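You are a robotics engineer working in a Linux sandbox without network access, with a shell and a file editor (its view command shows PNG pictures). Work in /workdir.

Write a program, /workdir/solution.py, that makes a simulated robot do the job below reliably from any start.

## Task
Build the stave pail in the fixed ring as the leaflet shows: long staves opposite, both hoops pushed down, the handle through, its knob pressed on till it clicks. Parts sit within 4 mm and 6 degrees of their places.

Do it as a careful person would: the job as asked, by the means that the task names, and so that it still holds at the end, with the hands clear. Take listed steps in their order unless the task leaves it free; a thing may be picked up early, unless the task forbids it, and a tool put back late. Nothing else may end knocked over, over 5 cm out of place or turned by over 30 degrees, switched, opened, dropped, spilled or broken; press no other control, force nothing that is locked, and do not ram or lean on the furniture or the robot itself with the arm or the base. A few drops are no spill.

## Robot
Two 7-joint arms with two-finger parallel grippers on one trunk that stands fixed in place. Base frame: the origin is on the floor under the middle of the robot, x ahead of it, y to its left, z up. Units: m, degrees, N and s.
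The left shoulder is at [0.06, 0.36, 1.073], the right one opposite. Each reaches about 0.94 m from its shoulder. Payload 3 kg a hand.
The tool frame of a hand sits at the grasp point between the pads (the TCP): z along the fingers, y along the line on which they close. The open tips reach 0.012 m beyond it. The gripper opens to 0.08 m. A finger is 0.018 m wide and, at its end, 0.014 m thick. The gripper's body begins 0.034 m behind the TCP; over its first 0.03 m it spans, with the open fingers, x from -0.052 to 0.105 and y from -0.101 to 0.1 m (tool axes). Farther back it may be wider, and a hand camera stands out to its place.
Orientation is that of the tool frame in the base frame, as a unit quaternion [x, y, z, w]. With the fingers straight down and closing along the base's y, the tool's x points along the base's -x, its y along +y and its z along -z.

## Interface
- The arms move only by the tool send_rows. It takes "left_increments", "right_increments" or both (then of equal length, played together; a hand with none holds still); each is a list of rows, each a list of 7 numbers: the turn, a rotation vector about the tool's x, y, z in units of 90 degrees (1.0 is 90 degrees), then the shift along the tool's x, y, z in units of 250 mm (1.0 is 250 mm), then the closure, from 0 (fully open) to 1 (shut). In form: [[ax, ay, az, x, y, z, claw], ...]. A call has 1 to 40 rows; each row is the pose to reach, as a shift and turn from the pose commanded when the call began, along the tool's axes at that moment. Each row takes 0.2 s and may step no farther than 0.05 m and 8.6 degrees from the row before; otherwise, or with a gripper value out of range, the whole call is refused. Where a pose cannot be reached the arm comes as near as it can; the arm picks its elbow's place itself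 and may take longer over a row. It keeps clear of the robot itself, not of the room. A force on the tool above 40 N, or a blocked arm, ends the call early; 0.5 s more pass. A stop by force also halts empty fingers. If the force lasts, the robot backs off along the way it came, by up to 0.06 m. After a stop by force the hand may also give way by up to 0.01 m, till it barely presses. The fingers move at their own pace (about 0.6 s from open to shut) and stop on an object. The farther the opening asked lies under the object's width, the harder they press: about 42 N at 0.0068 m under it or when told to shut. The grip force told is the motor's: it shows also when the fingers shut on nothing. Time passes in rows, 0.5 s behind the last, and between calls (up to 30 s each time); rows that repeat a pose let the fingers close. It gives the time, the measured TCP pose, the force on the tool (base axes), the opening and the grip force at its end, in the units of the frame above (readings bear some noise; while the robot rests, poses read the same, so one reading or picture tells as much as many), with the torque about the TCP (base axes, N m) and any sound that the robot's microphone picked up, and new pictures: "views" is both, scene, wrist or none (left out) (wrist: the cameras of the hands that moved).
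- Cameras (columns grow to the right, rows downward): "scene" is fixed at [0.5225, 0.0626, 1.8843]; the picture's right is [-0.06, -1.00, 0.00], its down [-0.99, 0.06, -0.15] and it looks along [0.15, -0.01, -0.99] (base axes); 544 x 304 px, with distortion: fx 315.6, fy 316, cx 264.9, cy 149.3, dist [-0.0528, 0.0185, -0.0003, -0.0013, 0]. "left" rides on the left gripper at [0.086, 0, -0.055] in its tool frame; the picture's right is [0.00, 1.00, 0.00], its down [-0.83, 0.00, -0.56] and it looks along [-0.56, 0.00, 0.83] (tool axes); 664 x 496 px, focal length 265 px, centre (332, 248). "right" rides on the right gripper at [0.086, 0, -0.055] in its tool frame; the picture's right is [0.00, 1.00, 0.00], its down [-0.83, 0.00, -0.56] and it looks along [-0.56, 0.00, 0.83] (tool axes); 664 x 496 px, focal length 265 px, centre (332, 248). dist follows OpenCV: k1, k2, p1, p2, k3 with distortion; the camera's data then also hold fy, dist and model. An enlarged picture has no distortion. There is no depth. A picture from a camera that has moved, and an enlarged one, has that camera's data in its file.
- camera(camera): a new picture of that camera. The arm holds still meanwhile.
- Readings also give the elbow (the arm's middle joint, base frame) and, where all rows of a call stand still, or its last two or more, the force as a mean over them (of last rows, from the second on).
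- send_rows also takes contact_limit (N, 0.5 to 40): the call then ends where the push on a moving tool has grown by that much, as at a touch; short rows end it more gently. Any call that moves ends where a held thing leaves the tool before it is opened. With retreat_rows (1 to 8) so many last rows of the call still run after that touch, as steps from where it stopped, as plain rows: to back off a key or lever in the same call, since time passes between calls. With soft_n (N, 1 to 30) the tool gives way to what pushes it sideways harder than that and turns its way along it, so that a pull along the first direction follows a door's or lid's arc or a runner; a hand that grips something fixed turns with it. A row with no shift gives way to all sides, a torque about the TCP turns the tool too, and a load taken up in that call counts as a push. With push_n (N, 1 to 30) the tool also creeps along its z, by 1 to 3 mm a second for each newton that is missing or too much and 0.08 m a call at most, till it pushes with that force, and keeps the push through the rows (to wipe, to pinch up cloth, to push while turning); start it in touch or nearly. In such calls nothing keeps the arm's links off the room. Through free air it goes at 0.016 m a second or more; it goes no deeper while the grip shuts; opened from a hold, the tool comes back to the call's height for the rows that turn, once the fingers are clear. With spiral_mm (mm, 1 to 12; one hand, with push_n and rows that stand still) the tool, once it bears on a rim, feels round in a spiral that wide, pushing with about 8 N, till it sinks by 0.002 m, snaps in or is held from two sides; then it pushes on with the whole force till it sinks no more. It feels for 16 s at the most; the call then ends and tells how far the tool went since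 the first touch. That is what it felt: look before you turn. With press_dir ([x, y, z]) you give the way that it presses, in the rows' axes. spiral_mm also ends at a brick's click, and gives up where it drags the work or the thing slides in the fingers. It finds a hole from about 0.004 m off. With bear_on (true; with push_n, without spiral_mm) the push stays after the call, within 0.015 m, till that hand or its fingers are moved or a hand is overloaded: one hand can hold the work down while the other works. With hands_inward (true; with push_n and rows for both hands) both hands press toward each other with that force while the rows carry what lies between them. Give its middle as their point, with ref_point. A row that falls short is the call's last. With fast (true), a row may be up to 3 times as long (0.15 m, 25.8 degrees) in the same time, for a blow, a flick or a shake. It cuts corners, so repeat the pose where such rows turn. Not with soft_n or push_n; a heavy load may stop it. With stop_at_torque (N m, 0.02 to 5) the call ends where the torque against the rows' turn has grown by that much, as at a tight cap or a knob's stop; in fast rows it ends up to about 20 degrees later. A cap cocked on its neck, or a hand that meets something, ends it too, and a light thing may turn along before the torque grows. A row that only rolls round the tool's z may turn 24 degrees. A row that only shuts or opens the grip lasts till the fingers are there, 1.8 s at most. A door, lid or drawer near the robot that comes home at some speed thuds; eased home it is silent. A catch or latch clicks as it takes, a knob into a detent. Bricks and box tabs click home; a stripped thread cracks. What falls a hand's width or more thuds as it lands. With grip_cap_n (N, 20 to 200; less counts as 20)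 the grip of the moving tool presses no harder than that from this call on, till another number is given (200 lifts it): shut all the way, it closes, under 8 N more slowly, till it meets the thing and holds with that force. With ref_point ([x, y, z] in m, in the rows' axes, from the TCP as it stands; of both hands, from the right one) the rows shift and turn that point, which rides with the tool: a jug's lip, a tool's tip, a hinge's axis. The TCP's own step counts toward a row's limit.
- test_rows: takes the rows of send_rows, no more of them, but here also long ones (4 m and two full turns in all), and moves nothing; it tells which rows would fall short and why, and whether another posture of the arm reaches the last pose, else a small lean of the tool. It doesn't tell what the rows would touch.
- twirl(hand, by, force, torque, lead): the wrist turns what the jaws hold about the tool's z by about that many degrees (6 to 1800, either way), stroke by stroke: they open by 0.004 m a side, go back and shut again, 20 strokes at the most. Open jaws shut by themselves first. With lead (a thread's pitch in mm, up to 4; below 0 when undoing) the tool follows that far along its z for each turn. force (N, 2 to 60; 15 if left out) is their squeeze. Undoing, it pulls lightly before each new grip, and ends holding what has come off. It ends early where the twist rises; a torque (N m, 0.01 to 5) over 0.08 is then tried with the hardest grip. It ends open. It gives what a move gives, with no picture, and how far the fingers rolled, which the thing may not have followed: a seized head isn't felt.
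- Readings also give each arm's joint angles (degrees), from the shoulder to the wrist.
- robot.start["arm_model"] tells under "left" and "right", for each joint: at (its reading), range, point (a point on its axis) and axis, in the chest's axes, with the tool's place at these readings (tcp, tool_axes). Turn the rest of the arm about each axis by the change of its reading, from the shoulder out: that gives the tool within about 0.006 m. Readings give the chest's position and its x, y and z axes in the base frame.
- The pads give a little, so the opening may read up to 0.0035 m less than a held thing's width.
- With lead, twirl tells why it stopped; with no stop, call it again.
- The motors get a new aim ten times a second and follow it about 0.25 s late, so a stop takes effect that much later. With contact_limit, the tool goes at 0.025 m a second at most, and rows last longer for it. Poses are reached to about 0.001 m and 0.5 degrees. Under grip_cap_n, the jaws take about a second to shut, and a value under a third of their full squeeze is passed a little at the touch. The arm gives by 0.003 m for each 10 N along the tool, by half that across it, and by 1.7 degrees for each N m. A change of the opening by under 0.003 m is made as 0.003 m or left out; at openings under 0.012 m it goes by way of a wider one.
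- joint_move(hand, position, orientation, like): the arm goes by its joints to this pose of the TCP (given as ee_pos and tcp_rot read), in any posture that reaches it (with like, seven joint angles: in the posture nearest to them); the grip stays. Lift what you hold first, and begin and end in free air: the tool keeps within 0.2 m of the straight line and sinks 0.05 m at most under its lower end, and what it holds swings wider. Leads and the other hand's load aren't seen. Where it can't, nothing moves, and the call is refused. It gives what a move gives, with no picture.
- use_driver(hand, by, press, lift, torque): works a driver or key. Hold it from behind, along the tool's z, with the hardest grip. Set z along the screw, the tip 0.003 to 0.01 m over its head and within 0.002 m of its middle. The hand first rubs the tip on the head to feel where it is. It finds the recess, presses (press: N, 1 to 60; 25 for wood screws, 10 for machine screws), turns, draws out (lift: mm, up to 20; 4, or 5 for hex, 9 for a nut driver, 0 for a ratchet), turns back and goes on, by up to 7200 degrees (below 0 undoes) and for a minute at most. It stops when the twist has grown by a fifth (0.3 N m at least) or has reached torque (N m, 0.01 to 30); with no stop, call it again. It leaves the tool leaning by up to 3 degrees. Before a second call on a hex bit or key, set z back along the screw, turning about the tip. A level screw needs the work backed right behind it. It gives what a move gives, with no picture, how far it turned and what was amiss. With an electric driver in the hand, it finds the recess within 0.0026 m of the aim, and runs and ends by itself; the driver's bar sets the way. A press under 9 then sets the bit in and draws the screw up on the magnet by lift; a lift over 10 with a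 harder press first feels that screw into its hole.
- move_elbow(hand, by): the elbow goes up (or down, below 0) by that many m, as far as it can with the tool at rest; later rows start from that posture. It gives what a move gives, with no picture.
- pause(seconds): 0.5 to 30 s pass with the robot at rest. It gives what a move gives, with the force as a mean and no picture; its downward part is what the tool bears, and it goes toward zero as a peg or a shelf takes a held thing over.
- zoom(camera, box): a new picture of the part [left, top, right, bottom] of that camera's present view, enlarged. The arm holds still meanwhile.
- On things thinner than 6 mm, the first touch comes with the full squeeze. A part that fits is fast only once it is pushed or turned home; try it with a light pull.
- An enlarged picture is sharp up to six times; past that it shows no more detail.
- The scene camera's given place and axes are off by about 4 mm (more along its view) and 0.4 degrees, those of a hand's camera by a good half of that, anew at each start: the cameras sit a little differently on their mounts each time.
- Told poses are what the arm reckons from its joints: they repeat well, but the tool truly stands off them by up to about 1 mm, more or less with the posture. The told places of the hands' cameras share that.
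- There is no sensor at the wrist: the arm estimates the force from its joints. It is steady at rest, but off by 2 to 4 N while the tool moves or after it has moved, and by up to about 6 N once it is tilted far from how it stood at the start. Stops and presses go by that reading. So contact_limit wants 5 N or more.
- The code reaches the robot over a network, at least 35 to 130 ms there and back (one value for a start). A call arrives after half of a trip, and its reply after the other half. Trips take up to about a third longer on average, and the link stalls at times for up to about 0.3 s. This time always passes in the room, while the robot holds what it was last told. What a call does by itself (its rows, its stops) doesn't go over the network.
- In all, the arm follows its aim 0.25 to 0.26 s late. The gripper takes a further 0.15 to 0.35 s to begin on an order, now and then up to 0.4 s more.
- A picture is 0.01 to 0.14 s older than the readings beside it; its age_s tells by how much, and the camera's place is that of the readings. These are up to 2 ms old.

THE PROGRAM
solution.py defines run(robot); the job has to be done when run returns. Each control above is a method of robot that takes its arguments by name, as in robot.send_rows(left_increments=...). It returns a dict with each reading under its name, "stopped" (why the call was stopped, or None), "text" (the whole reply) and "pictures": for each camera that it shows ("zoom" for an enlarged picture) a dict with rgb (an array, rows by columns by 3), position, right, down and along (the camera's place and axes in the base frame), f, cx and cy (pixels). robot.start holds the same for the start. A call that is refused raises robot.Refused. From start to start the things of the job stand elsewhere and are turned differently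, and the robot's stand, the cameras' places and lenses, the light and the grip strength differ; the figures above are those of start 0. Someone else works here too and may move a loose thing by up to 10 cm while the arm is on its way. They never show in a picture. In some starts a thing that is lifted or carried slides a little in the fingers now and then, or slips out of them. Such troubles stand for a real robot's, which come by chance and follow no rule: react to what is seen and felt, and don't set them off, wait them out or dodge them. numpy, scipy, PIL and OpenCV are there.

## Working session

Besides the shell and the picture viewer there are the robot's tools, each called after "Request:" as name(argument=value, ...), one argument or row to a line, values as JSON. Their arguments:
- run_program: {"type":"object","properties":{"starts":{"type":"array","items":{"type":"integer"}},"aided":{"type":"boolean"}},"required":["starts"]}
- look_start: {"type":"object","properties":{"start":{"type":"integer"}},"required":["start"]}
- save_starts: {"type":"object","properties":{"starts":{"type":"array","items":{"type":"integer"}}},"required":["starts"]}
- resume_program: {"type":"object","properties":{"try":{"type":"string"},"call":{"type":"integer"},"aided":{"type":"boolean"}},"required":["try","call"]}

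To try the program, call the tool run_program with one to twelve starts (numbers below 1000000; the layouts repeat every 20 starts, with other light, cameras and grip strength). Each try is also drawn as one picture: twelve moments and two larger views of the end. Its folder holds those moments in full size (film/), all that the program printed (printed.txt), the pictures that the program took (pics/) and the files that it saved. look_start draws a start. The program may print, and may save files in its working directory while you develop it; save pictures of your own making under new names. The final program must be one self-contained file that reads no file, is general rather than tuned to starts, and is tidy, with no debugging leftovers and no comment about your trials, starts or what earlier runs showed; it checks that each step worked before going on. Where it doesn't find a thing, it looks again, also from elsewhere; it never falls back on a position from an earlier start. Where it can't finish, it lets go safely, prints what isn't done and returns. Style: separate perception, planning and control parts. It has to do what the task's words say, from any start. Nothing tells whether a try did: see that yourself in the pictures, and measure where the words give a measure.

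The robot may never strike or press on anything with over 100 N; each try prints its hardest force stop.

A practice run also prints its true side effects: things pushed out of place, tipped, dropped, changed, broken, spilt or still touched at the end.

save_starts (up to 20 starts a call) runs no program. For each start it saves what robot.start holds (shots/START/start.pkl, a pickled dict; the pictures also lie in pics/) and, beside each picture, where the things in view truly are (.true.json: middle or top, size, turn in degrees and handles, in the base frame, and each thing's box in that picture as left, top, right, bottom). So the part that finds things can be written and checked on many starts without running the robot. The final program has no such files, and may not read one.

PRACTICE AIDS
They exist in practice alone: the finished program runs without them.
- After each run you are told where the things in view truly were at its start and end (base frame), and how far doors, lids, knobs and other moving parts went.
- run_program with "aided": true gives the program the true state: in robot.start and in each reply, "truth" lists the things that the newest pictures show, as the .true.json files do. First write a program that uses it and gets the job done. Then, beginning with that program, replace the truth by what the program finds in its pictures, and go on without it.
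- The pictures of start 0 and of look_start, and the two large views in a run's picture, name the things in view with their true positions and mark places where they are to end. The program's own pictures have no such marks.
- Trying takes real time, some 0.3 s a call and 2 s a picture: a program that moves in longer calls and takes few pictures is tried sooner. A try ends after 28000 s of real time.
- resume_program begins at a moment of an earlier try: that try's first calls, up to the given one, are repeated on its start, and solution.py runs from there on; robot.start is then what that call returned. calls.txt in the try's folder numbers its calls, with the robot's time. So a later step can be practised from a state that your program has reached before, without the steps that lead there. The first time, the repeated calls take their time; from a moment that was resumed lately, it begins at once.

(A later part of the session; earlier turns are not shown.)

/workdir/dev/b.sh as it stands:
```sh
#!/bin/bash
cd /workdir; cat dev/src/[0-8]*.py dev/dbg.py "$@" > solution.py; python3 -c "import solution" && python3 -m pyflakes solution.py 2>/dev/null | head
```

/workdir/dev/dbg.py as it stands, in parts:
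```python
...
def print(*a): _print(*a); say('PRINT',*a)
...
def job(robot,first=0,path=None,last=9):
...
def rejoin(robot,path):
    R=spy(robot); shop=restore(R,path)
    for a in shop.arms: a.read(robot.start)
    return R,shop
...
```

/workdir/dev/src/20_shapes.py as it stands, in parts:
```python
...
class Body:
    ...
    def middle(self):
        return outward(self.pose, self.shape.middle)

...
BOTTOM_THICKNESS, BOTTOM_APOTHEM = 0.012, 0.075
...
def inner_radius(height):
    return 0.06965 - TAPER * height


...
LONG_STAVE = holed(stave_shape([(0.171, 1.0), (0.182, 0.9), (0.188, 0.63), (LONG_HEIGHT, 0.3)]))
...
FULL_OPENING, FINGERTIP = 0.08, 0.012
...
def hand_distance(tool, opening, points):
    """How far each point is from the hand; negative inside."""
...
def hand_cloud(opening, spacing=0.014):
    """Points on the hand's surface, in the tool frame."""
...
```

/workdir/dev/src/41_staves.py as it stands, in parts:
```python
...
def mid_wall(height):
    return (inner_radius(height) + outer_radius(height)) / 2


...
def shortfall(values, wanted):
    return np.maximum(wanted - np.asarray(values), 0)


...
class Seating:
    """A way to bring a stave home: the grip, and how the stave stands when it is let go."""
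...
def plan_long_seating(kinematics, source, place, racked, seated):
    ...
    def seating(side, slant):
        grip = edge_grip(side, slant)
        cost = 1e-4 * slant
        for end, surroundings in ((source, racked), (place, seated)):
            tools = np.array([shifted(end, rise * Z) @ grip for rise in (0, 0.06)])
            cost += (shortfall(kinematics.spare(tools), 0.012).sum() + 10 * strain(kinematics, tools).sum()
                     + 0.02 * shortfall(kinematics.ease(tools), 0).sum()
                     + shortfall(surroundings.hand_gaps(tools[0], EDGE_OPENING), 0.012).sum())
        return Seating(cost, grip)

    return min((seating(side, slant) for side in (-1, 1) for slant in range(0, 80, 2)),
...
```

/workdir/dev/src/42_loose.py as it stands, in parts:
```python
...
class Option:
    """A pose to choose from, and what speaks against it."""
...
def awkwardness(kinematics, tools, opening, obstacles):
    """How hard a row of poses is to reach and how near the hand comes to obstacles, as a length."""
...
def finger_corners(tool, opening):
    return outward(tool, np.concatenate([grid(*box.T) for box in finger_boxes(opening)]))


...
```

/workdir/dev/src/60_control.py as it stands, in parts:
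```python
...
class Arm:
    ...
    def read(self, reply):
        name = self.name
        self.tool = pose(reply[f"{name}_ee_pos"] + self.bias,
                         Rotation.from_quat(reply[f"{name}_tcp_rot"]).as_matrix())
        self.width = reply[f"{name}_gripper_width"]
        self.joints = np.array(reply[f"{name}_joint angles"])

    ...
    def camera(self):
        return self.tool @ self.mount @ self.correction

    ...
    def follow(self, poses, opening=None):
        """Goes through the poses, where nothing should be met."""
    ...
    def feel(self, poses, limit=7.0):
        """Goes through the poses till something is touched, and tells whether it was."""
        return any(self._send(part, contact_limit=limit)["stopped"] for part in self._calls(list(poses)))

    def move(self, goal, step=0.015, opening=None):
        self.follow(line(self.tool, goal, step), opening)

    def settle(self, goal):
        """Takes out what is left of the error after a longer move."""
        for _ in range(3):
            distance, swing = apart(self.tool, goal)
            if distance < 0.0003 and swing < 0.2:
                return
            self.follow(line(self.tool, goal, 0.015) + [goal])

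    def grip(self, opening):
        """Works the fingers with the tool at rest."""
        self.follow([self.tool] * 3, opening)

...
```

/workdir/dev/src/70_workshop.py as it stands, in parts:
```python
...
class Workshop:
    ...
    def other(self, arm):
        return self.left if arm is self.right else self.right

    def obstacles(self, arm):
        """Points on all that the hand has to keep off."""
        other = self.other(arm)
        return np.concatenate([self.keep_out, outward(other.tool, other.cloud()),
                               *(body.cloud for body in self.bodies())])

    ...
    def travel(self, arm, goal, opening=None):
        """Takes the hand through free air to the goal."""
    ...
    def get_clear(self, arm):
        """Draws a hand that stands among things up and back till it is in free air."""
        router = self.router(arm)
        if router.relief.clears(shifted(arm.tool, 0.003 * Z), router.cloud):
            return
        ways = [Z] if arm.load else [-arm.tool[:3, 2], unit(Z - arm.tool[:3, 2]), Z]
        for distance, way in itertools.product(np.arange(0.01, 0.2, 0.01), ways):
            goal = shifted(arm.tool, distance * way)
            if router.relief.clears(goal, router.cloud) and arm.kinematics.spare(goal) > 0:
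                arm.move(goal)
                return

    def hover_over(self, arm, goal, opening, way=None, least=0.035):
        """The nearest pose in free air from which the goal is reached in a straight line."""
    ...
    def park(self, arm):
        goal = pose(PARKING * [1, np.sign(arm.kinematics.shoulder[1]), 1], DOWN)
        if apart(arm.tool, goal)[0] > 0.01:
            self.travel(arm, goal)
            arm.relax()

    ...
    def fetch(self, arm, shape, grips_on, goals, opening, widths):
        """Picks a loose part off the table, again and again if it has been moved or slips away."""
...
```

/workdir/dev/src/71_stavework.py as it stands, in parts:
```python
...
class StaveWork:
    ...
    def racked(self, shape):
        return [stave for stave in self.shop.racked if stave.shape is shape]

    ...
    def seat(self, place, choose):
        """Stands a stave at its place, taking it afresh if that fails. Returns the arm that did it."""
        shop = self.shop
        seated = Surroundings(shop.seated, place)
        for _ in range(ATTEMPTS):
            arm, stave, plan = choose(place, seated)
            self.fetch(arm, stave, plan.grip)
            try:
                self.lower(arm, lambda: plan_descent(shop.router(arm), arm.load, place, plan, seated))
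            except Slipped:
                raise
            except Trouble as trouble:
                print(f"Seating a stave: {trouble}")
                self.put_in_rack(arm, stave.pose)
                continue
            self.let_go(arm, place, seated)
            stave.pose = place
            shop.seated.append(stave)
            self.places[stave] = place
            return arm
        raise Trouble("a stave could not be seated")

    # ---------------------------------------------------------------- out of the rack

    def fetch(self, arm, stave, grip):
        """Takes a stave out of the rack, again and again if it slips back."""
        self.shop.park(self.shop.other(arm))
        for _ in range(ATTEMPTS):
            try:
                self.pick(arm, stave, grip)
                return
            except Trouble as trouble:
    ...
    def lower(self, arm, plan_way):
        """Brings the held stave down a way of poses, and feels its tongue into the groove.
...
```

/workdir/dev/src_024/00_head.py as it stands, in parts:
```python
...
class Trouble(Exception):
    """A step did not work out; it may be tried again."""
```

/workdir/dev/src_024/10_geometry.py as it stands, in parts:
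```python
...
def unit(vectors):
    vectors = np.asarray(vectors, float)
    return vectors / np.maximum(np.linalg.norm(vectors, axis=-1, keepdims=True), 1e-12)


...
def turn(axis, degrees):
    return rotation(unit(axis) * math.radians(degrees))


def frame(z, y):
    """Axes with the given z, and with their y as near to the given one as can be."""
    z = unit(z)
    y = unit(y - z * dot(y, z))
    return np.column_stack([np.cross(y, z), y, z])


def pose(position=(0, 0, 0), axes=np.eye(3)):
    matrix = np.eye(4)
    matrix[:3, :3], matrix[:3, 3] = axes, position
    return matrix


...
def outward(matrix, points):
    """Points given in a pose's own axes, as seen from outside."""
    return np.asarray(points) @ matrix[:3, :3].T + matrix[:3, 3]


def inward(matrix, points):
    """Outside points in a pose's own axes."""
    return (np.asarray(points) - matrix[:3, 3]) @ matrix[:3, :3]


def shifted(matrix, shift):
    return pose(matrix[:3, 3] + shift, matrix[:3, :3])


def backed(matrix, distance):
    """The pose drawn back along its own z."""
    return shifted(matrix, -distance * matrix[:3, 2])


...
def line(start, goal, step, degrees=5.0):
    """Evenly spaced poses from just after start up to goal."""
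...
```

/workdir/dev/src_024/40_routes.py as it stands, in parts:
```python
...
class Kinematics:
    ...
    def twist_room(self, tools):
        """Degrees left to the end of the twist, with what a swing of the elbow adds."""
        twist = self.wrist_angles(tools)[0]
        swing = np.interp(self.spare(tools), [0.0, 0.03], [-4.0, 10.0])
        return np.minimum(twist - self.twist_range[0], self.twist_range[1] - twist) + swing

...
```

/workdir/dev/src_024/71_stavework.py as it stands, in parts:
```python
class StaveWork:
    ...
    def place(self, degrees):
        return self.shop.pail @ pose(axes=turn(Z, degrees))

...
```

```bash
cd /workdir; cat dev/src/42_loose.py dev/src/72_hoopwork.py dev/src/73_handlework.py; cat dev/fake.py | head -40
```

```text
# ======================================================================================
# Planning: grips on the hoops, the handle and the knob
# ======================================================================================

HOOP_OPENING, ROUND_OPENING = 0.024, 0.04


@dataclass
class Option:
    """A pose to choose from, and what speaks against it."""
    cost: float
    pose: np.ndarray


def awkwardness(kinematics, tools, opening, obstacles):
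    """How hard a row of poses is to reach and how near the hand comes to obstacles, as a length."""
    tools, gaps = np.array(tools), []
    for tool in tools:
        near = (np.abs(inward(tool, obstacles) - [0.03, 0, -0.14]) < [0.1, 0.12, 0.17]).all(axis=1)
        gaps.append(hand_distance(tool, opening, obstacles[near]))
    return (shortfall(kinematics.spare(tools), 0.015).sum() + 10 * strain(kinematics, tools).sum()
            + 0.02 * shortfall(kinematics.ease(tools), 0.5).sum()
            + 10 * np.linalg.norm(shortfall(np.concatenate(gaps), 0.015) ** 2))


def finger_corners(tool, opening):
    return outward(tool, np.concatenate([grid(*box.T) for box in finger_boxes(opening)]))


def hoop_grips(hoop):
    """Tool poses with the pads on the hoop's wall."""
    shape = hoop.shape
    for bearing, side, slant in itertools.product(range(0, 360, 10), (-1, 1), range(-24, 25, 6)):
        radial = turn(Z, bearing) @ X
        axes = frame(turn(radial, slant) @ -Z, side * radial)
        tips = shape.wall_radius * radial + 0.4 * shape.height * Z
        yield Option(3e-4 * abs(slant), hoop.pose @ pose(tips - FINGERTIP * axes[:, 2], axes))


def round_grips(body, table_height):
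    """Tool poses with the pads on the knob or on the handle's head, and none ahead of its front."""
    front, best_slant = (ROD_LENGTH, 45) if body.shape is HANDLE else (0.001, 0)
    axis = body.pose[:3, 2]
    bearings = range(0, 360, 10) if axis[2] > 0.7 else (azimuth(axis) - 90, azimuth(axis) + 90)
    hand = hand_cloud(ROUND_OPENING)
    for bearing, slant in itertools.product(bearings, range(-50, 51, 5)):
        across = turn(Z, bearing) @ X
        tool = pose(outward(body.pose, (front + 0.008) * Z), frame(turn(across, slant) @ -Z, across))
        ahead = front + 0.002 - inward(body.pose, finger_corners(tool, ROUND_OPENING))[:, 2].min()
        tool = shifted(tool, max(ahead, 0) * axis)
        sunk = table_height + 0.003 - outward(tool, hand)[:, 2].min()
        if tool[:3, 2] @ axis < 0.05 and sunk < 0.008:
            facing_away = body.shape is HANDLE and tool[2, 0] < 0
            yield Option(2e-4 * abs(abs(slant) - best_slant) + 0.01 * facing_away,
                         shifted(tool, max(sunk, 0) * Z))


def plan_transfer(kinematics, body, grips, goals, opening, obstacles, covered):
    """The grip, in the body's frame, that suits it both where it rests and at one of its goals."""
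    def at_source(grip):
        tips = finger_corners(grip.pose, opening)
        tips = tips[tips[:, 2] < tips[:, 2].min() + 0.012] * [1, 1, 0] + body.middle * Z
        return (grip.cost + 0.02 * covered(tips)
                + awkwardness(kinematics, [grip.pose, shifted(grip.pose, 0.06 * Z)], opening, obstacles))

    grips = [grip for grip in grips if kinematics.spare(grip.pose) > 0.003]
    options = []
    for cost, grip in sorted(((at_source(grip), grip) for grip in grips), key=lambda item: item[0])[:12]:
        own = inverse(body.pose) @ grip.pose
        options.append(Option(cost + plan_goal(kinematics, grip.pose, own, goals, opening, obstacles).cost, own))
    if not options:
        raise Trouble("it lies out of reach")
    return min(options, key=lambda option: option.cost).pose


def plan_goal(kinematics, tool, grip, goals, opening, obstacles):
    """The easiest goal for a body that the tool holds. A goal is a row of poses, by which the body arrives."""
    twist = kinematics.wrist_angles(tool)[0]

    def cost(tools):
        camera_below = max(-tools[-1][2, 0], 0)
        return (1e-5 * abs(kinematics.wrist_angles(tools[0])[0] - twist) + 0.005 * camera_below
                + awkwardness(kinematics, tools, opening, obstacles))

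    return min((Option(cost(goal @ grip), goal) for goal in goals if kinematics.spare(goal @ grip).min() > 0),
               key=lambda option: option.cost, default=Option(math.inf, None))


def centre_of_tops(staves, pail):
    """The pail's frame, shifted to the middle of the circle on which the short staves end."""
    top = [outer_radius(SHORT_HEIGHT), 0, SHORT_HEIGHT]
    tops = inward(pail, [outward(stave.pose, top) for stave in staves])[:, :2]
    a, b, _ = np.linalg.lstsq(np.column_stack([2 * tops, np.ones(len(tops))]), dot(tops, tops), rcond=None)[0]
    return pail @ pose((a, b, 0))


def hoop_goals(shape, centre):
    """A hoop's poses above the long staves, and round the tops of the short ones."""
    heights = (LONG_HEIGHT + 0.025, SHORT_HEIGHT - 0.4 * shape.height + 0.005)
    return np.array([[centre @ pose(height * Z, turn(Z, yaw)) for height in heights]
                     for yaw in range(0, 360, 10)])


def rolled_goals(origin, axis, run_up):
    """Poses with their z along an axis, first drawn back along it and then at the origin, in every roll."""
    level = frame(axis, np.cross(axis, Z))
    return np.array([[pose(origin + back * axis, level @ turn(Z, roll)) for back in (run_up, 0)]
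                     for roll in range(-180, 180, 10)])


def plan_hoop_push(kinematics, shape, pail, bearings, obstacles):
    """The pose at which the shut fingertips touch the rim of a hoop that is all the way down.

    The first of the bearings round the pail is the one most wanted.
    """
    top = shape.ledge + shape.height
    wall = outer_radius(top, LEDGES.index(shape.ledge) + 1) + 0.0015
    overhang = shape.wall_radius + 0.0011 - wall
    above = obstacles[inward(pail, obstacles)[:, 2] > top + 0.02]
    options = []
    for bearing, side, tilt in itertools.product(bearings, (-1, 1), range(10, 46, 5)):
        axes = frame(turn(Y, tilt) @ -Z, side * Y)
        edge = np.array([wall, 0, top + overhang * math.tan(math.radians(tilt))])
        tips = edge + 0.009 * (turn(Y, tilt) @ X)
        tool = pail @ pose(axes=turn(Z, bearing)) @ pose(tips - FINGERTIP * axes[:, 2], axes)
        if kinematics.spare(tool) > 0.005 and hand_distance(tool, 0.0, above).min() > 0.0035:
            options.append(Option(1e-4 * (abs(bearing - bearings[0]) + tilt)
                                  + awkwardness(kinematics, [tool, backed(tool, 0.04)], 0.0, above), tool))
    if not options:
        raise Trouble("the hoop cannot be reached with a fingertip")
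    return min(options, key=lambda option: option.cost).pose


# ======================================================================================
# The job: the hoops
# ======================================================================================

class HoopWork:
    """Lays a hoop over the staves and pushes it down to its ledge."""

    WIDTHS = (0.001, 0.005)

    def __init__(self, shop, shape):
        self.shop, self.shape = shop, shape
        self.hoop = Body(shape, hoop_seat(shape, shop.pail))

    def run(self):
        shop = self.shop
        shop.park(shop.right)
        self.lay_on(shop.left)
        shop.fitted.append(self.hoop)
        self.measure(shop.left)
        for _ in range(3):
            self.push(shop.left, range(100, 181, 5))
            self.push(shop.right, range(260, 179, -5))
            self.measure(shop.right)
            distance, tilt = self.error()
            if distance < 0.0025 and tilt < 2:
                return
            print(f"The hoop is still {1000 * distance:.0f} mm off its ledge")
        raise Trouble("the hoop does not go down")

    def error(self):
        seat = hoop_seat(self.shape, self.shop.pail)
        return np.linalg.norm(self.hoop.pose[:3, 3] - seat[:3, 3]), angle(self.hoop.pose[:3, 2], Z)

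    def lay_on(self, arm):
        shop = self.shop
        goals = hoop_goals(self.shape, centre_of_tops(shop.seated, shop.pail))
        for _ in range(ATTEMPTS):
            shop.fetch(arm, self.shape, hoop_grips, goals, HOOP_OPENING, self.WIDTHS)
            try:
                self.lower(arm, goals)
                return
            except Trouble as trouble:
                print(f"Laying a hoop on: {trouble}")
                shop.put_back(arm, HOOP_OPENING)
        raise Trouble("the hoop could not be laid on")

    def lower(self, arm, goals):
        """The inner finger cannot follow below the short staves' tops, so the hoop is let go there."""
        shop = self.shop
        above, low = shop.choose_goal(arm, goals, LET_GO_OPENING)
        shop.travel(arm, arm.holding(above))
        shop.check_load(arm)
        arm.settle(arm.holding(above))
        arm.move(arm.holding(shifted(low, 0.02 * Z)), 0.008)
        shop.check_load(arm)
        end = arm.holding(low)
        end[2, 3] += shop.pail[2, 3] + SHORT_HEIGHT + 0.002 - finger_corners(end, LET_GO_OPENING)[:, 2].min()
        arm.settle(shifted(end, 0.018 * Z))
        if arm.feel(line(arm.tool, end, 0.003)):
            raise Trouble("it catches on the staves")
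        arm.grip(LET_GO_OPENING)
        arm.load = None

    def measure(self, arm):
        shop, views = self.shop, []
        around = np.concatenate([body.cloud for body in shop.seated + shop.base])
        for view in shop.views_of(arm, outward(shop.pail, 0.07 * Z), 0.27, ((1.2, 0), (1, 0.8), (1, -0.8)), around):
            views.append(view)
            seen = refind_hoop(views, self.shape, shop.pail, shop.bodies(self.hoop))
            if seen:
                self.hoop.pose = seen.pose
                return
        raise Trouble("the hoop cannot be seen on the pail")

    def push(self, arm, bearings):
        """Presses on the hoop's rim with the shut fingertips."""
        shop = self.shop
        shop.park(shop.other(arm))
        touch = plan_hoop_push(arm.kinematics, self.shape, shop.pail, bearings, shop.obstacles(arm))
        rim = self.hoop.cloud[:, 2].max() - (shop.pail[2, 3] + self.shape.ledge + self.shape.height)
        start = shifted(touch, (max(rim, 0) + 0.006) * Z)
        hover = shop.hover_over(arm, start, 0.0)
        shop.travel(arm, hover, 0.0)
        arm.move(start, 0.01)
        arm.settle(start)
        arm.feel(line(arm.tool, shifted(touch, -0.003 * Z), 0.0015), 12)
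        arm.move(start, 0.005)
        arm.move(hover, 0.01)


# ======================================================================================
# The job: the handle and its knob
# ======================================================================================

class HandleWork:
    """The left hand puts the handle through, and holds it while the right presses the knob on."""

    WIDTHS = (0.017, 0.025)
    PLAY = 0.0015

    def __init__(self, shop):
        self.shop = shop
        self.uprights = sorted((stave for stave in shop.seated if stave.shape is LONG_STAVE),
                               key=lambda stave: -stave.middle[1])
        self.crowns = np.concatenate([stave.cloud[stave.shape.cloud[:, 2] > SHORT_HEIGHT]
                                      for stave in self.uprights])
        self.entry = self.exit = self.axis = None

    def measure_holes(self):
        shop, views = self.shop, []
        for arm, leans in ((shop.right, ((1.0, -0.8), (1.5, 1.2))), (shop.left, ((1.0, 0.8), (0.1, 0)))):
            shop.park(shop.other(arm))
            views += shop.views_of(arm, self.crowns.mean(axis=0), 0.22, leans, self.crowns)
        for stave in self.uprights:
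            others = shop.bodies(stave)
            stave.pose = fit(views, stave, [0.001, 0.002, 0.0005, 1, 1, 1.5], others, FOOT).pose
            if support(views, stave, others) < LEAST_SUPPORT:
                raise Trouble("the long staves cannot be made out")
        self.entry, self.exit = (outward(stave.pose, [outer_radius(HOLE_HEIGHT), 0, HOLE_HEIGHT])
                                 for stave in self.uprights)
        self.axis = unit(self.entry - self.exit)

    # ---------------------------------------------------------------- the handle

    def put_through(self):
        shop, arm = self.shop, self.shop.left
        self.measure_holes()
        goals = rolled_goals(self.entry - (ROD_LENGTH - self.PLAY) * self.axis, self.axis, ROD_LENGTH + 0.012)
        for _ in range(ATTEMPTS):
            shop.park(shop.right)
            shop.fetch(arm, HANDLE, lambda body: round_grips(body, shop.table_height), goals,
                       ROUND_OPENING, self.WIDTHS)
            try:
                self.thread(arm, goals)
                return
            except Trouble as trouble:
                print(f"Putting the handle through: {trouble}")
                self.draw_out(arm)
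                shop.park(shop.right)
                shop.put_back(arm, ROUND_OPENING)
        raise Trouble("the handle could not be put through")

    def thread(self, arm, goals):
        """Goes in by stages, aiming anew before each hole and seeing that the pail has not been pushed."""
        shop = self.shop
        before, home = shop.choose_goal(arm, goals, ROUND_OPENING)
        shop.travel(arm, arm.holding(shifted(before, 0.02 * self.axis)))
        shop.keep_out = outward(arm.holding(home), arm.cloud())
        shop.view(shop.right, (self.entry + self.exit) / 2, 0.35 * Z - X, 0.26, 0)
        shop.keep_out = np.zeros((0, 3))
        across = np.linalg.norm(self.entry - self.exit)
        offset = self.sight(arm)
        for depth in (-0.008, 0.006, across - 0.02, across - 0.004, ROD_LENGTH - self.PLAY):
            wanted = pose(self.entry - depth * self.axis, home[:3, :3])
            for _ in range(3):
                tool = shifted(arm.holding(wanted), offset)
                if arm.feel(line(arm.tool, tool, 0.004, 1)):
                    raise Trouble("the handle meets something")
                arm.settle(tool)
                offset = self.sight(arm)
                if apart(shifted(arm.held().pose, -offset), wanted)[0] < 0.0008:
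                    break

    def sight(self, arm):
        """Sees where the held handle is as against the long staves, with both hands' cameras.

        Returns by how much the arm's told place is off here.
        """
        shop = self.shop
        around = np.concatenate([self.crowns, arm.held().cloud])
        views = [arm.look(around), shop.other(arm).look(around)]
        others = [*shop.bodies(), arm.held()]
        offsets = [register(view, self.uprights, others) for view in views]
        if any(np.linalg.norm(offset) > 0.003 for offset in offsets):
            raise Trouble("the pail has been pushed")
        load = refind_held(views, shifted(arm.tool, -offsets[0]), arm.load, shop.bodies())
        if not load:
            raise Trouble("the handle cannot be made out")
        arm.load = load
        return offsets[0]

    def draw_out(self, arm):
        self.shop.keep_out = np.zeros((0, 3))
        depth = dot(self.entry - arm.held().pose[:3, 3], self.axis) if arm.load else -1
        if depth > -0.015:
            arm.move(shifted(arm.tool, (depth + 0.02) * self.axis), 0.006)

    # ---------------------------------------------------------------- the knob

    def fit_knob(self):
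        shop, arm = self.shop, self.shop.right
        handle = shop.left.held()
        goals = rolled_goals(outward(handle.pose, KNOB_DEPTH * Z), -handle.pose[:3, 2], KNOB_DEPTH + 0.03)
        for _ in range(ATTEMPTS):
            shop.fetch(arm, KNOB, lambda body: round_grips(body, shop.table_height), goals,
                       ROUND_OPENING, self.WIDTHS)
            try:
                self.put_knob_on(arm, goals)
                break
            except Trouble as trouble:
                print(f"Putting the knob on: {trouble}")
                shop.put_back(arm, ROUND_OPENING)
        else:
            raise Trouble("the knob could not be put on")
        for hand in (arm, shop.left):
            shop.fitted.append(hand.held())
            hand.grip(ROUND_OPENING)
            hand.load = None
        for hand in (arm, shop.left):
            hand.move(backed(hand.tool, 0.04), 0.008)

    def put_knob_on(self, arm, goals):
        shop = self.shop
        far, home = shop.choose_goal(arm, goals, ROUND_OPENING)
        shop.travel(arm, arm.holding(far))
        way = -home[:3, 2]
        for aside in ((0, 0), (0.0015, 0), (-0.0015, 0), (0, 0.0015), (0, -0.0015)):
            tool = arm.holding(shifted(home, -(KNOB_DEPTH + 0.008) * way))
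            for gap in (0.008, 0.004):
                arm.move(tool, 0.008)
                arm.settle(tool)
                tool = arm.holding(self.aim_knob(arm, home) @ pose((*aside, KNOB_DEPTH + gap)))
            arm.settle(tool)
            if self.press(arm, way, 0.004):
                return
            print("The knob has not clicked; trying again")
        arm.move(arm.holding(far), 0.008)
        raise Trouble("the knob does not click")

    def aim_knob(self, arm, home):
        """The knob's pose when it is home, in the places that its own arm tells."""
        shop = self.shop
        handle, upright = shop.left.held(), self.uprights[1]
        tip = outward(handle.pose, np.zeros(3))
        view = arm.look(np.concatenate([arm.held().cloud, tip + 0.03 * grid(*[(-1, 1)] * 3)]))
        arm.load = refind_held([view], arm.tool, arm.load, [*shop.bodies(), handle]) or arm.load
        offset = register(view, [upright], [*shop.bodies(), handle, arm.held()])
        handle = fit([view], handle, [0.0007, 0.0007, 0.001, 0, 0, 0], [*shop.bodies(), arm.held()])
        return pose(outward(handle.pose, KNOB_DEPTH * Z) + offset, home[:3, :3])

    def press(self, arm, way, gap):
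        """Presses the knob on while the other hand holds the handle against it. Tells whether it clicked.

        The arms give under the load; how far they have given is the measure of the force.
        """
        shop, holder = self.shop, self.shop.other(arm)
        starts = {hand: hand.tool for hand in shop.arms}
        sent = {hand: 0.0 for hand in shop.arms}
        gone = dict(sent)
        clicked = False
        while not clicked:
            steps = {arm: 0.0015, holder: -gone[holder]}
            reply = shift_together(shop.robot, {hand: steps[hand] * way for hand in steps})
            for hand in steps:
                sent[hand] += steps[hand]
                gone[hand] = dot(hand.tool[:3, 3] - starts[hand][:3, 3], way)
            clicked = "snap" in reply["text"] or "click" in reply["text"]
            depth, given = gone[arm] - gone[holder] - gap, sent[arm] - gone[arm]
            if reply["stopped"] or given > (0.004 if depth < 0.003 else 0.017) or depth > KNOB_DEPTH + 0.006:
                break
        shift_together(shop.robot, {hand: (gone[hand] - sent[hand]) * way for hand in shop.arms})
        if not clicked:
            arm.move(shifted(starts[arm], -0.004 * way), 0.002)
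        return clicked


import pickle, numpy as np
from scipy.spatial.transform import Rotation as Rot
import json
class Fake:
    """kinematic stand-in: rows are reached exactly"""
    def __init__(s,n,S):
        s.S=S; s.start=pickle.load(open(f'/workdir/shots/{n}/start.pkl','rb')); s.st=dict(s.start)
        t=json.load(open(f'/workdir/shots/{n}/pics/000_scene.true.json')); s.start['truth']=t if isinstance(t,list) else t['things']
        s.k={h:S.Kinematics(s.start['arm_model'][h],S.pose(s.start['chest position'])) for h in('left','right')}; s.rows=0
    def send_rows(s,**kw):
        S=s.S
        for h in('left','right'):
            if h+'_increments' in kw:
                r=np.array(kw[h+'_increments'][-1]); s.rows+=len(kw[h+'_increments'])
                T=S.pose(s.st[h+'_ee_pos'],Rot.from_quat(s.st[h+'_tcp_rot']).as_matrix())@S.pose(r[3:6]*.25,S.rotation(r[:3]*np.pi/2))
                s.st[h+'_ee_pos']=T[:3,3]; s.st[h+'_tcp_rot']=Rot.from_matrix(T[:3,:3]).as_quat(); k=s.k[h]
                q=list(s.st[h+'_joint angles']); q[6]=(k.wrist_angles(T)[0]-k.twist_zero)*k.sense; s.st[h+'_joint angles']=q; s.st[h+'_gripper_width']=.08*(1-r[6])
        return dict(s.st,stopped=None,text='')
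    def camera(s,camera): return s.start
    def zoom(s,camera,box): return dict(pictures=dict(zoom=s.start['pictures'][camera]))
```

```bash
cd /workdir; python3 - <<'EOF'
import re
p='dev/src/42_loose.py'; s=open(p).read()
s=s.replace('''def hoop_grips(hoop):''','''def plan_bottom_hold(kinematics, place, obstacles):
    """The pose at which the shut fingertips rest on the bottom, across from a stave's place."""
    tips = outward(place, [-0.6 * BOTTOM_APOTHEM, 0, BOTTOM_THICKNESS])
    ahead = unit((tips - kinematics.shoulder) * [1, 1, 0])
    options = []
    for slant, yaw in itertools.product((0, 0.15, 0.3, 0.45), range(0, 360, 15)):
        axes = frame(slant * ahead - Z, turn(Z, yaw) @ Y)
        tool = pose(tips - FINGERTIP * axes[:, 2], axes)
        near = hand_distance(tool, 0.0, obstacles[obstacles[:, 2] > tips[2] + 0.02]).min()
        options.append(Option(0.01 * slant + shortfall(near, 0.06)
                              + awkwardness(kinematics, [tool, shifted(tool, 0.05 * Z)], 0.0, obstacles), tool))
    return min(options, key=lambda option: option.cost).pose


def hoop_grips(hoop):''')
s=s.replace("# Planning: grips on the hoops, the handle and the knob","# Planning: grips on the bottom, the hoops, the handle and the knob")
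open(p,'w').write(s)
p='dev/src/41_staves.py'; s=open(p).read()
s=s.replace("        return Seating(cost, grip)\n","        return Seating(cost, grip, lean=-0.45)\n")
open(p,'w').write(s)
p='dev/src/71_stavework.py'; s=open(p).read()
s=s.replace('''            self.fetch(arm, stave, plan.grip)
            try:
                self.lower(''','''            self.fetch(arm, stave, plan.grip)
            if not shop.seated:
                self.hold_bottom(shop.other(arm), place, plan.grip)
            try:
                self.lower(''')
s=s.replace('''    # ---------------------------------------------------------------- out of the rack
''','''    def hold_bottom(self, arm, place, grip):
        """Holds the loose bottom down; the first stave would else push it away and topple."""
        shop = self.shop
        coming = np.concatenate([outward(place, LONG_STAVE.cloud), outward(place @ grip, hand_cloud(FULL_OPENING))])
        touch = plan_bottom_hold(arm.kinematics, place, np.concatenate([coming, shop.obstacles(arm)]))
        shop.travel(arm, shop.hover_over(arm, touch, 0.0, Z), 0.0)
        arm.move(shifted(touch, 0.012 * Z))
        if not arm.feel(line(arm.tool, shifted(touch, -0.004 * Z), 0.002), 6):
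            raise Trouble("the bottom is not felt")

    # ---------------------------------------------------------------- out of the rack
''')
s=s.replace('''        shop, views = self.shop, []
        around = np.concatenate([body.cloud for body in shop.base + shop.seated])
''','''        shop, views = self.shop, []
        shop.park(shop.other(arm))
        around = np.concatenate([body.cloud for body in shop.base + shop.seated])
''')
open(p,'w').write(s)
p='dev/src/70_workshop.py'; s=open(p).read()
s=s.replace('''        ways = [Z] if arm.load else''','''        ways = [Z] if arm.load or not arm.opening else''')
open(p,'w').write(s)
EOF
cat > dev/m2.py <<'EOF'
def run(robot): job(robot,1,'/workdir/runs/028_start1/state_0.pkl')
EOF
dev/b.sh dev/m2.py
```

```text
(no output)
```

Request:
resume_program(
  try="028_start1",
  call=88,
  aided=true,
)

```text
start 1: the program crashed; ended at 190 s after 52 calls; force stops 0; side effects: none; picture: runs/041_start1/film.png
truly, at the start (base frame, m): long stave middle [0.854, -0.263, 0.843], turned -180.0 degrees; short stave middle [0.785, -0.18, 0.81], turned -180.0 degrees; short stave middle [0.785, -0.097, 0.81], turned -180.0 degrees; short stave middle [0.717, -0.263, 0.81], turned -180.0 degrees; short stave middle [0.717, -0.18, 0.81], turned -180.0 degrees; long stave middle [0.854, -0.097, 0.843], turned -180.0 degrees; short stave middle [0.717, -0.097, 0.81], turned -180.0 degrees; short stave middle [0.649, -0.263, 0.81], turned -180.0 degrees; short stave middle [0.649, -0.18, 0.81], turned -180.0 degrees; short stave middle [0.649, -0.097, 0.81], turned -180.0 degrees; broad hoop middle [0.87, 0.335, 0.749], turned -90.0 degrees; narrow hoop middle [0.688, 0.414, 0.746], turned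 -86.0 degrees; pail handle middle [0.644, 0.134, 0.758], turned 0.0 degrees; handle knob middle [0.671, 0.014, 0.75], turned -19.0 degrees; pail bottom middle [0.81, 0.1, 0.761], turned -90.0 degrees
truly, at the end (base frame, m): long stave middle [0.806, 0.122, 0.776], turned -92.0 degrees; short stave middle [0.785, -0.18, 0.81], turned -180.0 degrees; short stave middle [0.785, -0.097, 0.81], turned -180.0 degrees; short stave middle [0.717, -0.263, 0.81], turned -180.0 degrees; short stave middle [0.717, -0.18, 0.81], turned -180.0 degrees; long stave middle [0.854, -0.097, 0.843], turned -180.0 degrees; short stave middle [0.717, -0.097, 0.81], turned -180.0 degrees; short stave middle [0.649, -0.263, 0.81], turned -180.0 degrees; short stave middle [0.649, -0.18, 0.81], turned -180.0 degrees; short stave middle [0.649, -0.097, 0.81], turned -180.0 degrees; broad hoop middle [0.87, 0.335, 0.749], turned -90.0 degrees; narrow hoop middle [0.688, 0.414, 0.746], turned -86.0 degrees; pail handle middle [0.644, 0.134, 0.758], turned 0.0 degrees; handle knob middle [0.671, 0.014, 0.75], turned -19.0 degrees; pail bottom middle [0.81, 0.102, 0.761], turned -90.0 degrees; leaflet middle [1.095, 0.192, 0.873], turned -84.0 degrees
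real 76
Traceback (most recent call last):
  File "solution.py", line 2345, in run
    def run(robot): job(robot,1,'/workdir/runs/028_start1/state_0.pkl')
                    ~~~^^^^^^^^^^^^^^^^^^^^^^^^^^^^^^^^^^^^^^^^^^^^^^^^
  File "solution.py", line 2338, in job
    for k in range(first,min(last+1,len(steps))): say('######## step',k); steps[k](); report(R,'   =>'); save(shop,str(k))
                                                                          ~~~~~~~~^^
  File "solution.py", line 2336, in <lambda>
    steps=[survey,lambda:StaveWork(shop).run(),lambda:HoopWork(shop,BROAD_HOOP).run(),lambda:HoopWork(shop,NARROW_HOOP).run(),handle,knob]
                         ~~~~~~~~~~~~~~~~~~~^^
  File "solution.py", line 1770, in run
    self.inspect(arm)
    ~~~~~~~~~~~~^^^^^
  File "solution.py", line 2331, in insp2
    def insp2(s,arm): insp(s,arm); report(R,'   ->')
                      ~~~~^^^^^^^
  File "solution.py", line 1936, in inspect
    self.measure(arm)
    ~~~~~~~~~~~~^^^^^
  File "solution.py", line 1956, in measure
    raise Trouble("a stave does not stand in the groove")
<run_path>.Trouble: a stave does not stand in the groove
```

```bash
cd /workdir; cat runs/041_start1/dbg.txt; sed -n 108,135p runs/041_start1/calls.txt | tr '\n' ';'; ls runs/041_start1/film
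```

```text
[88] ######## step 1
[88] === seat -90
[94] racked lean -0.5 sway 0.1 foot [-0.5  0.2  0.2] sup 0.76 vs truth [1.1 0.  0.3] tilt 0/0.5
[99] held LON shift [-0.8  0.4  0.8] turn [ 0.2 -0.3  0.1] sup 0.72 vs truth [ 1.2 -0.4 -0.2] tilt 0/0.3
[106]     STOP stopped in row 8 (left hand): the force on the tool changed by as much [2.1, -0.3, 3.8] [0.6, -1.6, 0.1]
[111] held LON shift [-1.5  0.4  0.4] turn [-0.1 -0.   0.2] sup 0.82 vs truth [-0.2  1.6  0.2] tilt 1/0.4
[113] held LON shift [0.1 0.2 0. ] turn [0.4 0.1 0.2] sup 0.85 vs truth [0.5 1.8 0.4] tilt 1/0.5
[129] seated NONE
[134] seated NONE
[140] seated NONE
108 147.1 s send_rows;109 148.1 s send_rows;110 149.0 s send_rows;111 149.1 s zoom;112 150.4 s send_rows;113 150.5 s zoom;114 151.6 s send_rows;115 152.6 s send_rows;116 153.5 s send_rows;117 156.5 s send_rows;118 158.1 s send_rows;119 159.4 s send_rows;120 160.4 s send_rows;121 163.6 s send_rows;122 164.5 s send_rows;123 165.4 s send_rows;124 166.4 s send_rows;125 170.6 s send_rows;126 171.5 s send_rows;127 172.5 s send_rows;128 173.4 s send_rows;129 173.4 s zoom;130 175.3 s send_rows;131 176.3 s send_rows;132 177.2 s send_rows;133 178.2 s send_rows;134 178.2 s zoom;135 184.9 s send_rows;00_0s.png
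01_17s.png
02_29s.png
03_49s.png
04_61s.png
05_78s.png
06_89s.png
07_105s.png
08_120s.png
09_146s.png
10_165s.png
11_190s.png
```

View /workdir/runs/041_start1/film.png

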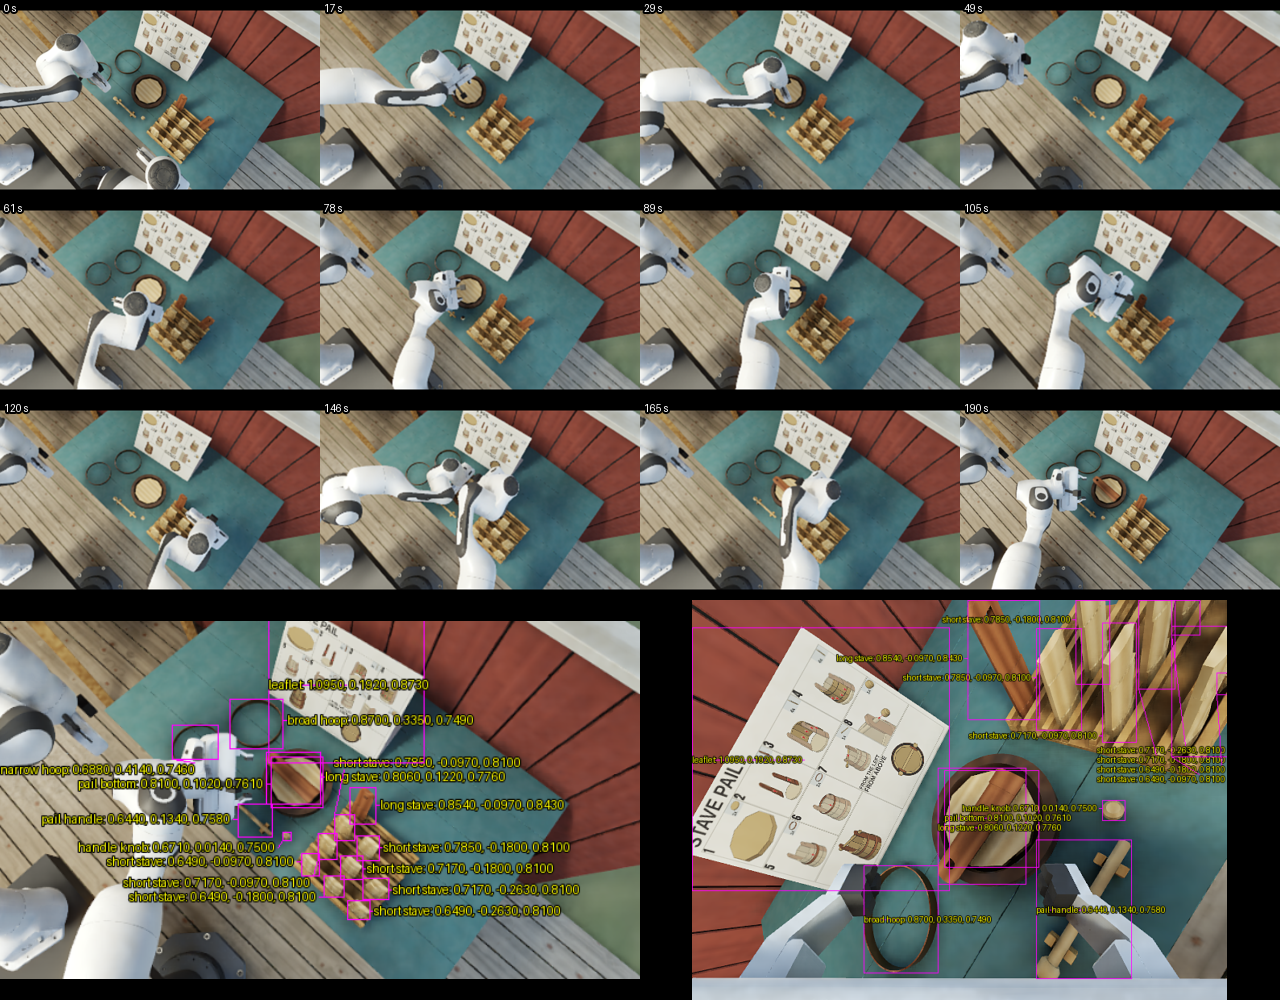

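```bash
cd /workdir; cat > dev/e7.py <<'EOF'
def run(robot):
    R,shop=rejoin(robot,'/workdir/runs/028_start1/state_0.pkl'); a,l=shop.right,shop.left
    a.opening=l.opening=0
    def tr(tag):
        t=R.camera(camera='right')['truth']; s=min((x for x in t if x['name']=='long stave'),key=lambda x:abs(x['centre'][1]-.05)); b=[x for x in t if x['name']=='pail bottom']
        print(tag,s['centre'],s['tilt'],s['yaw'],s['foot_top_z'],b and b[0]['centre'],a.tool[:3,3]*1e3,R.last['right_wrist_force'],R.last['right_torque'],l.tool[:3,3]*1e3,R.last['left_wrist_force'])
    R.last=robot.start; tr('held'); a.grip(.072); tr('open'); R.pause(seconds=1); tr('later'); a.move(backed(a.tool,.025),.008); tr('back')
    l.move(shifted(l.tool,.003*Z)); tr('up3'); l.move(shifted(l.tool,.03*Z)); tr('up30')
EOF
dev/b.sh dev/e7.py
```

```text
(no output)
```

Request:
resume_program(
  try="041_start1",
  call=117,
  aided=true,
)

```text
start 1: the program ran to its end; ended at 163 s after 11 calls; force stops 0; side effects: pail stave0 is still touched; picture: runs/042_start1/film.png
truly, at the start (base frame, m): long stave middle [0.854, -0.263, 0.843], turned -180.0 degrees; short stave middle [0.785, -0.18, 0.81], turned -180.0 degrees; short stave middle [0.785, -0.097, 0.81], turned -180.0 degrees; short stave middle [0.717, -0.263, 0.81], turned -180.0 degrees; short stave middle [0.717, -0.18, 0.81], turned -180.0 degrees; long stave middle [0.854, -0.097, 0.843], turned -180.0 degrees; short stave middle [0.717, -0.097, 0.81], turned -180.0 degrees; short stave middle [0.649, -0.263, 0.81], turned -180.0 degrees; short stave middle [0.649, -0.18, 0.81], turned -180.0 degrees; short stave middle [0.649, -0.097, 0.81], turned -180.0 degrees; broad hoop middle [0.87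, 0.335, 0.749], turned -90.0 degrees; narrow hoop middle [0.688, 0.414, 0.746], turned -86.0 degrees; pail handle middle [0.644, 0.134, 0.758], turned 0.0 degrees; handle knob middle [0.671, 0.014, 0.75], turned -19.0 degrees; pail bottom middle [0.81, 0.1, 0.761], turned -90.0 degrees
truly, at the end (base frame, m): long stave middle [0.81, 0.061, 0.845], turned -90.0 degrees; short stave middle [0.785, -0.18, 0.81], turned -180.0 degrees; short stave middle [0.785, -0.097, 0.81], turned -180.0 degrees; short stave middle [0.717, -0.263, 0.81], turned -180.0 degrees; short stave middle [0.717, -0.18, 0.81], turned -180.0 degrees; long stave middle [0.854, -0.097, 0.843], turned -180.0 degrees; short stave middle [0.717, -0.097, 0.81], turned -180.0 degrees; short stave middle [0.649, -0.263, 0.81], turned -180.0 degrees; short stave middle [0.649, -0.18, 0.81], turned -180.0 degrees; short stave middle [0.649, -0.097, 0.81], turned -180.0 degrees; broad hoop middle [0.87, 0.335, 0.749], turned -90.0 degrees; narrow hoop middle [0.688, 0.414, 0.746], turned -86.0 degrees; pail handle middle [0.644, 0.134, 0.758], turned 0.0 degrees; handle knob middle [0.671, 0.014, 0.75], turned -19.0 degrees; pail bottom middle [0.81, 0.101, 0.761], turned -90.0 degrees; leaflet middle [1.095, 0.192, 0.873], turned -84.0 degrees
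held [0.81, 0.028, 0.852] 0 -90.0 [0.757, 0.947] [0.81, 0.1, 0.761] [809.9  32.7 923.9] [0.7, 2.0, 0.5] [0.11, -0.19, 0.07] [808.3 144.7 781.3] [1.2, 0.1, 3.1]
open [0.81, 0.062, 0.845] 22 -90.0 [0.752, 0.937] [0.81, 0.101, 0.761] [809.4  32.  923.9] [0.4, 0.6, 0.7] [-0.29, 0.0, 0.05] [808.3 144.7 781.3] [0.7, 0.0, 3.5]
later [0.81, 0.062, 0.845] 22 -90.0 [0.752, 0.937] [0.81, 0.101, 0.761] [809.4  32.  923.9] [0.5, 0.9, 0.7] [-0.31, 0.01, 0.06] [808.3 144.7 781.3] [0.6, -0.3, 3.4]
back [0.81, 0.062, 0.845] 22 -90.0 [0.753, 0.938] [0.81, 0.101, 0.761] [809.9  18.9 944.2] [-0.3, 0.2, 0.4] [-0.17, -0.16, -0.18] [808.3 144.7 781.3] [0.5, 0.5, 3.3]
up3 [0.81, 0.062, 0.845] 22 -90.0 [0.753, 0.938] [0.81, 0.101, 0.761] [809.9  18.9 944.2] [-0.2, 0.2, 0.7] [-0.19, -0.15, -0.17] [807.9 144.7 783.8] [0.1, 1.1, 2.6]
up30 [0.81, 0.061, 0.845] 21 -90.0 [0.753, 0.938] [0.81, 0.101, 0.761] [809.9  18.9 944.2] [-0.3, 0.4, 0.8] [-0.2, -0.12, -0.15] [807.7 144.5 814.8] [1.5, -1.6, 0.3]
```

```bash
cd /workdir; cat > dev/e8.py <<'EOF'
TR=[(168,1.3,0,0),(168,1.3,0,0),(168,0,0,0),(166,1.3,0,0),(160,1.3,0,0),(160,0,0,0),(160,1.3,1.5,0),(160,1.3,-1,0),(160,1.3,1.5,1),(168,1.3,1.5,0),(168,1.3,1.5,1),(168,1.3,-1,0),(168,3,0,0),(168,-1,0,0),(168,1.3,0,0)]
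def run(robot):
    R,shop=rejoin(robot,'/workdir/runs/028_start1/state_0.pkl'); a,l=shop.right,shop.left
    st=min([s for s in shop.racked if s.shape is LONG_STAVE],key=lambda s:s.middle[1]); shop.racked.remove(st)
    a.opening=0; P=shop.pail@pose(axes=turn(Z,-90)); R.last=robot.start
    def tr():
        t=R.camera(camera='right')['truth']; s=min((x for x in t if x['name']=='long stave'),key=lambda x:abs(x['centre'][1]-.05)); b=[x for x in t if x['name']=='pail bottom']
        return 'y%.0f t%d b%.0f'%(s['centre'][1]*1e3,s['tilt'],b[0]['centre'][1]*1e3 if b else 0)
    ax=frame([.35,-.75,-.55],X); ax=max([ax,ax@turn(Z,180)],key=lambda m:l.kinematics.twist_room(pose([.81,.05,.89],m)))
    def guard(gap):
        T=pose(outward(P,[.05,0,.13]),ax); c=inward(P,finger_corners(T,0)); return shifted(T,P[:3,0]*((inner_radius(c[:,2])-c[:,0]).min()-gap))
    l.grip(0); l.move(shifted(guard(.04),[-.03,.05,.08]),.04); l.move(guard(.02)); l.settle(guard(.02)); l.move(guard(.006),.004); l.settle(guard(.006))
    axes=a.tool[:3,:3]
    for k,(h,dz,dr,slow) in enumerate(TR):
        if k:
            G=pose(outward(P,[mid_wall(h/1e3)+.001,0,h/1e3]),axes); a.follow([G]*3); a.grip(0); a.follow([shifted(a.tool,dz/1e3*Z+dr/1e3*P[:3,0])]*3)
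        m0=R.last['right_torque'][0]; t0=tr()
        if slow: a.grip(.040); a.grip(.0435); a.grip(.047)
        a.grip(.072); m1=R.last['right_torque'][0]; R.pause(seconds=1); t1=tr()
        l.move(guard(-.002),.002); t2=tr(); l.move(guard(.006),.001); t3=tr()
        print((h,dz,dr,slow),'wind %.2f'%(m0-m1),t0,'->',t1,'| push',t2,'| back',t3)
EOF
dev/b.sh dev/e8.py
```

```text
(no output)
```

Request:
resume_program(
  try="028_start1",
  call=110,
  aided=true,
)

```text
start 1: the program ran to its end; ended at 332 s after 176 calls; force stops 0; side effects: none; picture: runs/043_start1/film.png
truly, at the start (base frame, m): long stave middle [0.854, -0.263, 0.843], turned -180.0 degrees; short stave middle [0.785, -0.18, 0.81], turned -180.0 degrees; short stave middle [0.785, -0.097, 0.81], turned -180.0 degrees; short stave middle [0.717, -0.263, 0.81], turned -180.0 degrees; short stave middle [0.717, -0.18, 0.81], turned -180.0 degrees; long stave middle [0.854, -0.097, 0.843], turned -180.0 degrees; short stave middle [0.717, -0.097, 0.81], turned -180.0 degrees; short stave middle [0.649, -0.263, 0.81], turned -180.0 degrees; short stave middle [0.649, -0.18, 0.81], turned -180.0 degrees; short stave middle [0.649, -0.097, 0.81], turned -180.0 degrees; broad hoop middle [0.87, 0.335, 0.749], turned -90.0 degrees; narrow hoop middle [0.688, 0.414, 0.746], turned -86.0 degrees; pail handle middle [0.644, 0.134, 0.758], turned 0.0 degrees; handle knob middle [0.671, 0.014, 0.75], turned -19.0 degrees; pail bottom middle [0.81, 0.1, 0.761], turned -90.0 degrees
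truly, at the end (base frame, m): long stave middle [0.81, 0.028, 0.85], turned -90.0 degrees; short stave middle [0.785, -0.18, 0.81], turned -180.0 degrees; short stave middle [0.785, -0.097, 0.81], turned -180.0 degrees; short stave middle [0.717, -0.263, 0.81], turned -180.0 degrees; short stave middle [0.717, -0.18, 0.81], turned -180.0 degrees; long stave middle [0.854, -0.097, 0.843], turned -180.0 degrees; short stave middle [0.717, -0.097, 0.81], turned -180.0 degrees; short stave middle [0.649, -0.263, 0.81], turned -180.0 degrees; short stave middle [0.649, -0.18, 0.81], turned -180.0 degrees; short stave middle [0.649, -0.097, 0.81], turned -180.0 degrees; broad hoop middle [0.87, 0.335, 0.749], turned -90.0 degrees; narrow hoop middle [0.688, 0.414, 0.746], turned -86.0 degrees; pail handle middle [0.644, 0.134, 0.758], turned 0.0 degrees; handle knob middle [0.671, 0.014, 0.75], turned -19.0 degrees; pail bottom middle [0.81, 0.101, 0.761], turned -90.0 degrees; leaflet middle [1.095, 0.192, 0.873], turned -84.0 degrees
(168, 1.3, 0, 0) wind 0.07 y27 t0 b100 -> y28 t0 b100 | push y26 t1 b100 | back y28 t0 b100
(168, 1.3, 0, 0) wind 0.11 y28 t0 b100 -> y28 t0 b100 | push y26 t1 b100 | back y28 t0 b100
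(168, 0, 0, 0) wind 0.00 y28 t0 b100 -> y28 t0 b100 | push y27 t1 b100 | back y31 t2 b100
(166, 1.3, 0, 0) wind -0.02 y31 t2 b100 -> y32 t2 b100 | push y26 t1 b100 | back y29 t0 b100
(160, 1.3, 0, 0) wind 0.00 y28 t0 b100 -> y33 t3 b100 | push y27 t1 b100 | back y28 t0 b100
(160, 0, 0, 0) wind 0.02 y28 t0 b100 -> y28 t0 b100 | push y26 t1 b100 | back y32 t3 b100
(160, 1.3, 1.5, 0) wind 0.04 y32 t3 b100 -> y33 t3 b100 | push y26 t1 b100 | back y28 t0 b100
(160, 1.3, -1, 0) wind -0.06 y29 t0 b101 -> y29 t0 b101 | push y27 t1 b101 | back y29 t0 b101
(160, 1.3, 1.5, 1) wind 0.00 y28 t0 b101 -> y28 t0 b101 | push y26 t1 b101 | back y29 t0 b101
(168, 1.3, 1.5, 0) wind 0.16 y27 t0 b101 -> y32 t3 b101 | push y26 t1 b101 | back y28 t0 b101
(168, 1.3, 1.5, 1) wind 0.06 y27 t0 b101 -> y28 t0 b101 | push y27 t1 b101 | back y29 t0 b101
(168, 1.3, -1, 0) wind -0.01 y29 t0 b101 -> y29 t0 b101 | push y27 t1 b101 | back y29 t0 b101
(168, 3, 0, 0) wind -0.01 y29 t1 b101 -> y29 t0 b101 | push y26 t2 b101 | back y29 t0 b101
(168, -1, 0, 0) wind -0.06 y29 t1 b101 -> y29 t0 b101 | push y27 t1 b101 | back y29 t0 b101
(168, 1.3, 0, 0) wind 0.04 y28 t0 b101 -> y28 t0 b101 | push y26 t1 b101 | back y28 t0 b101
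```

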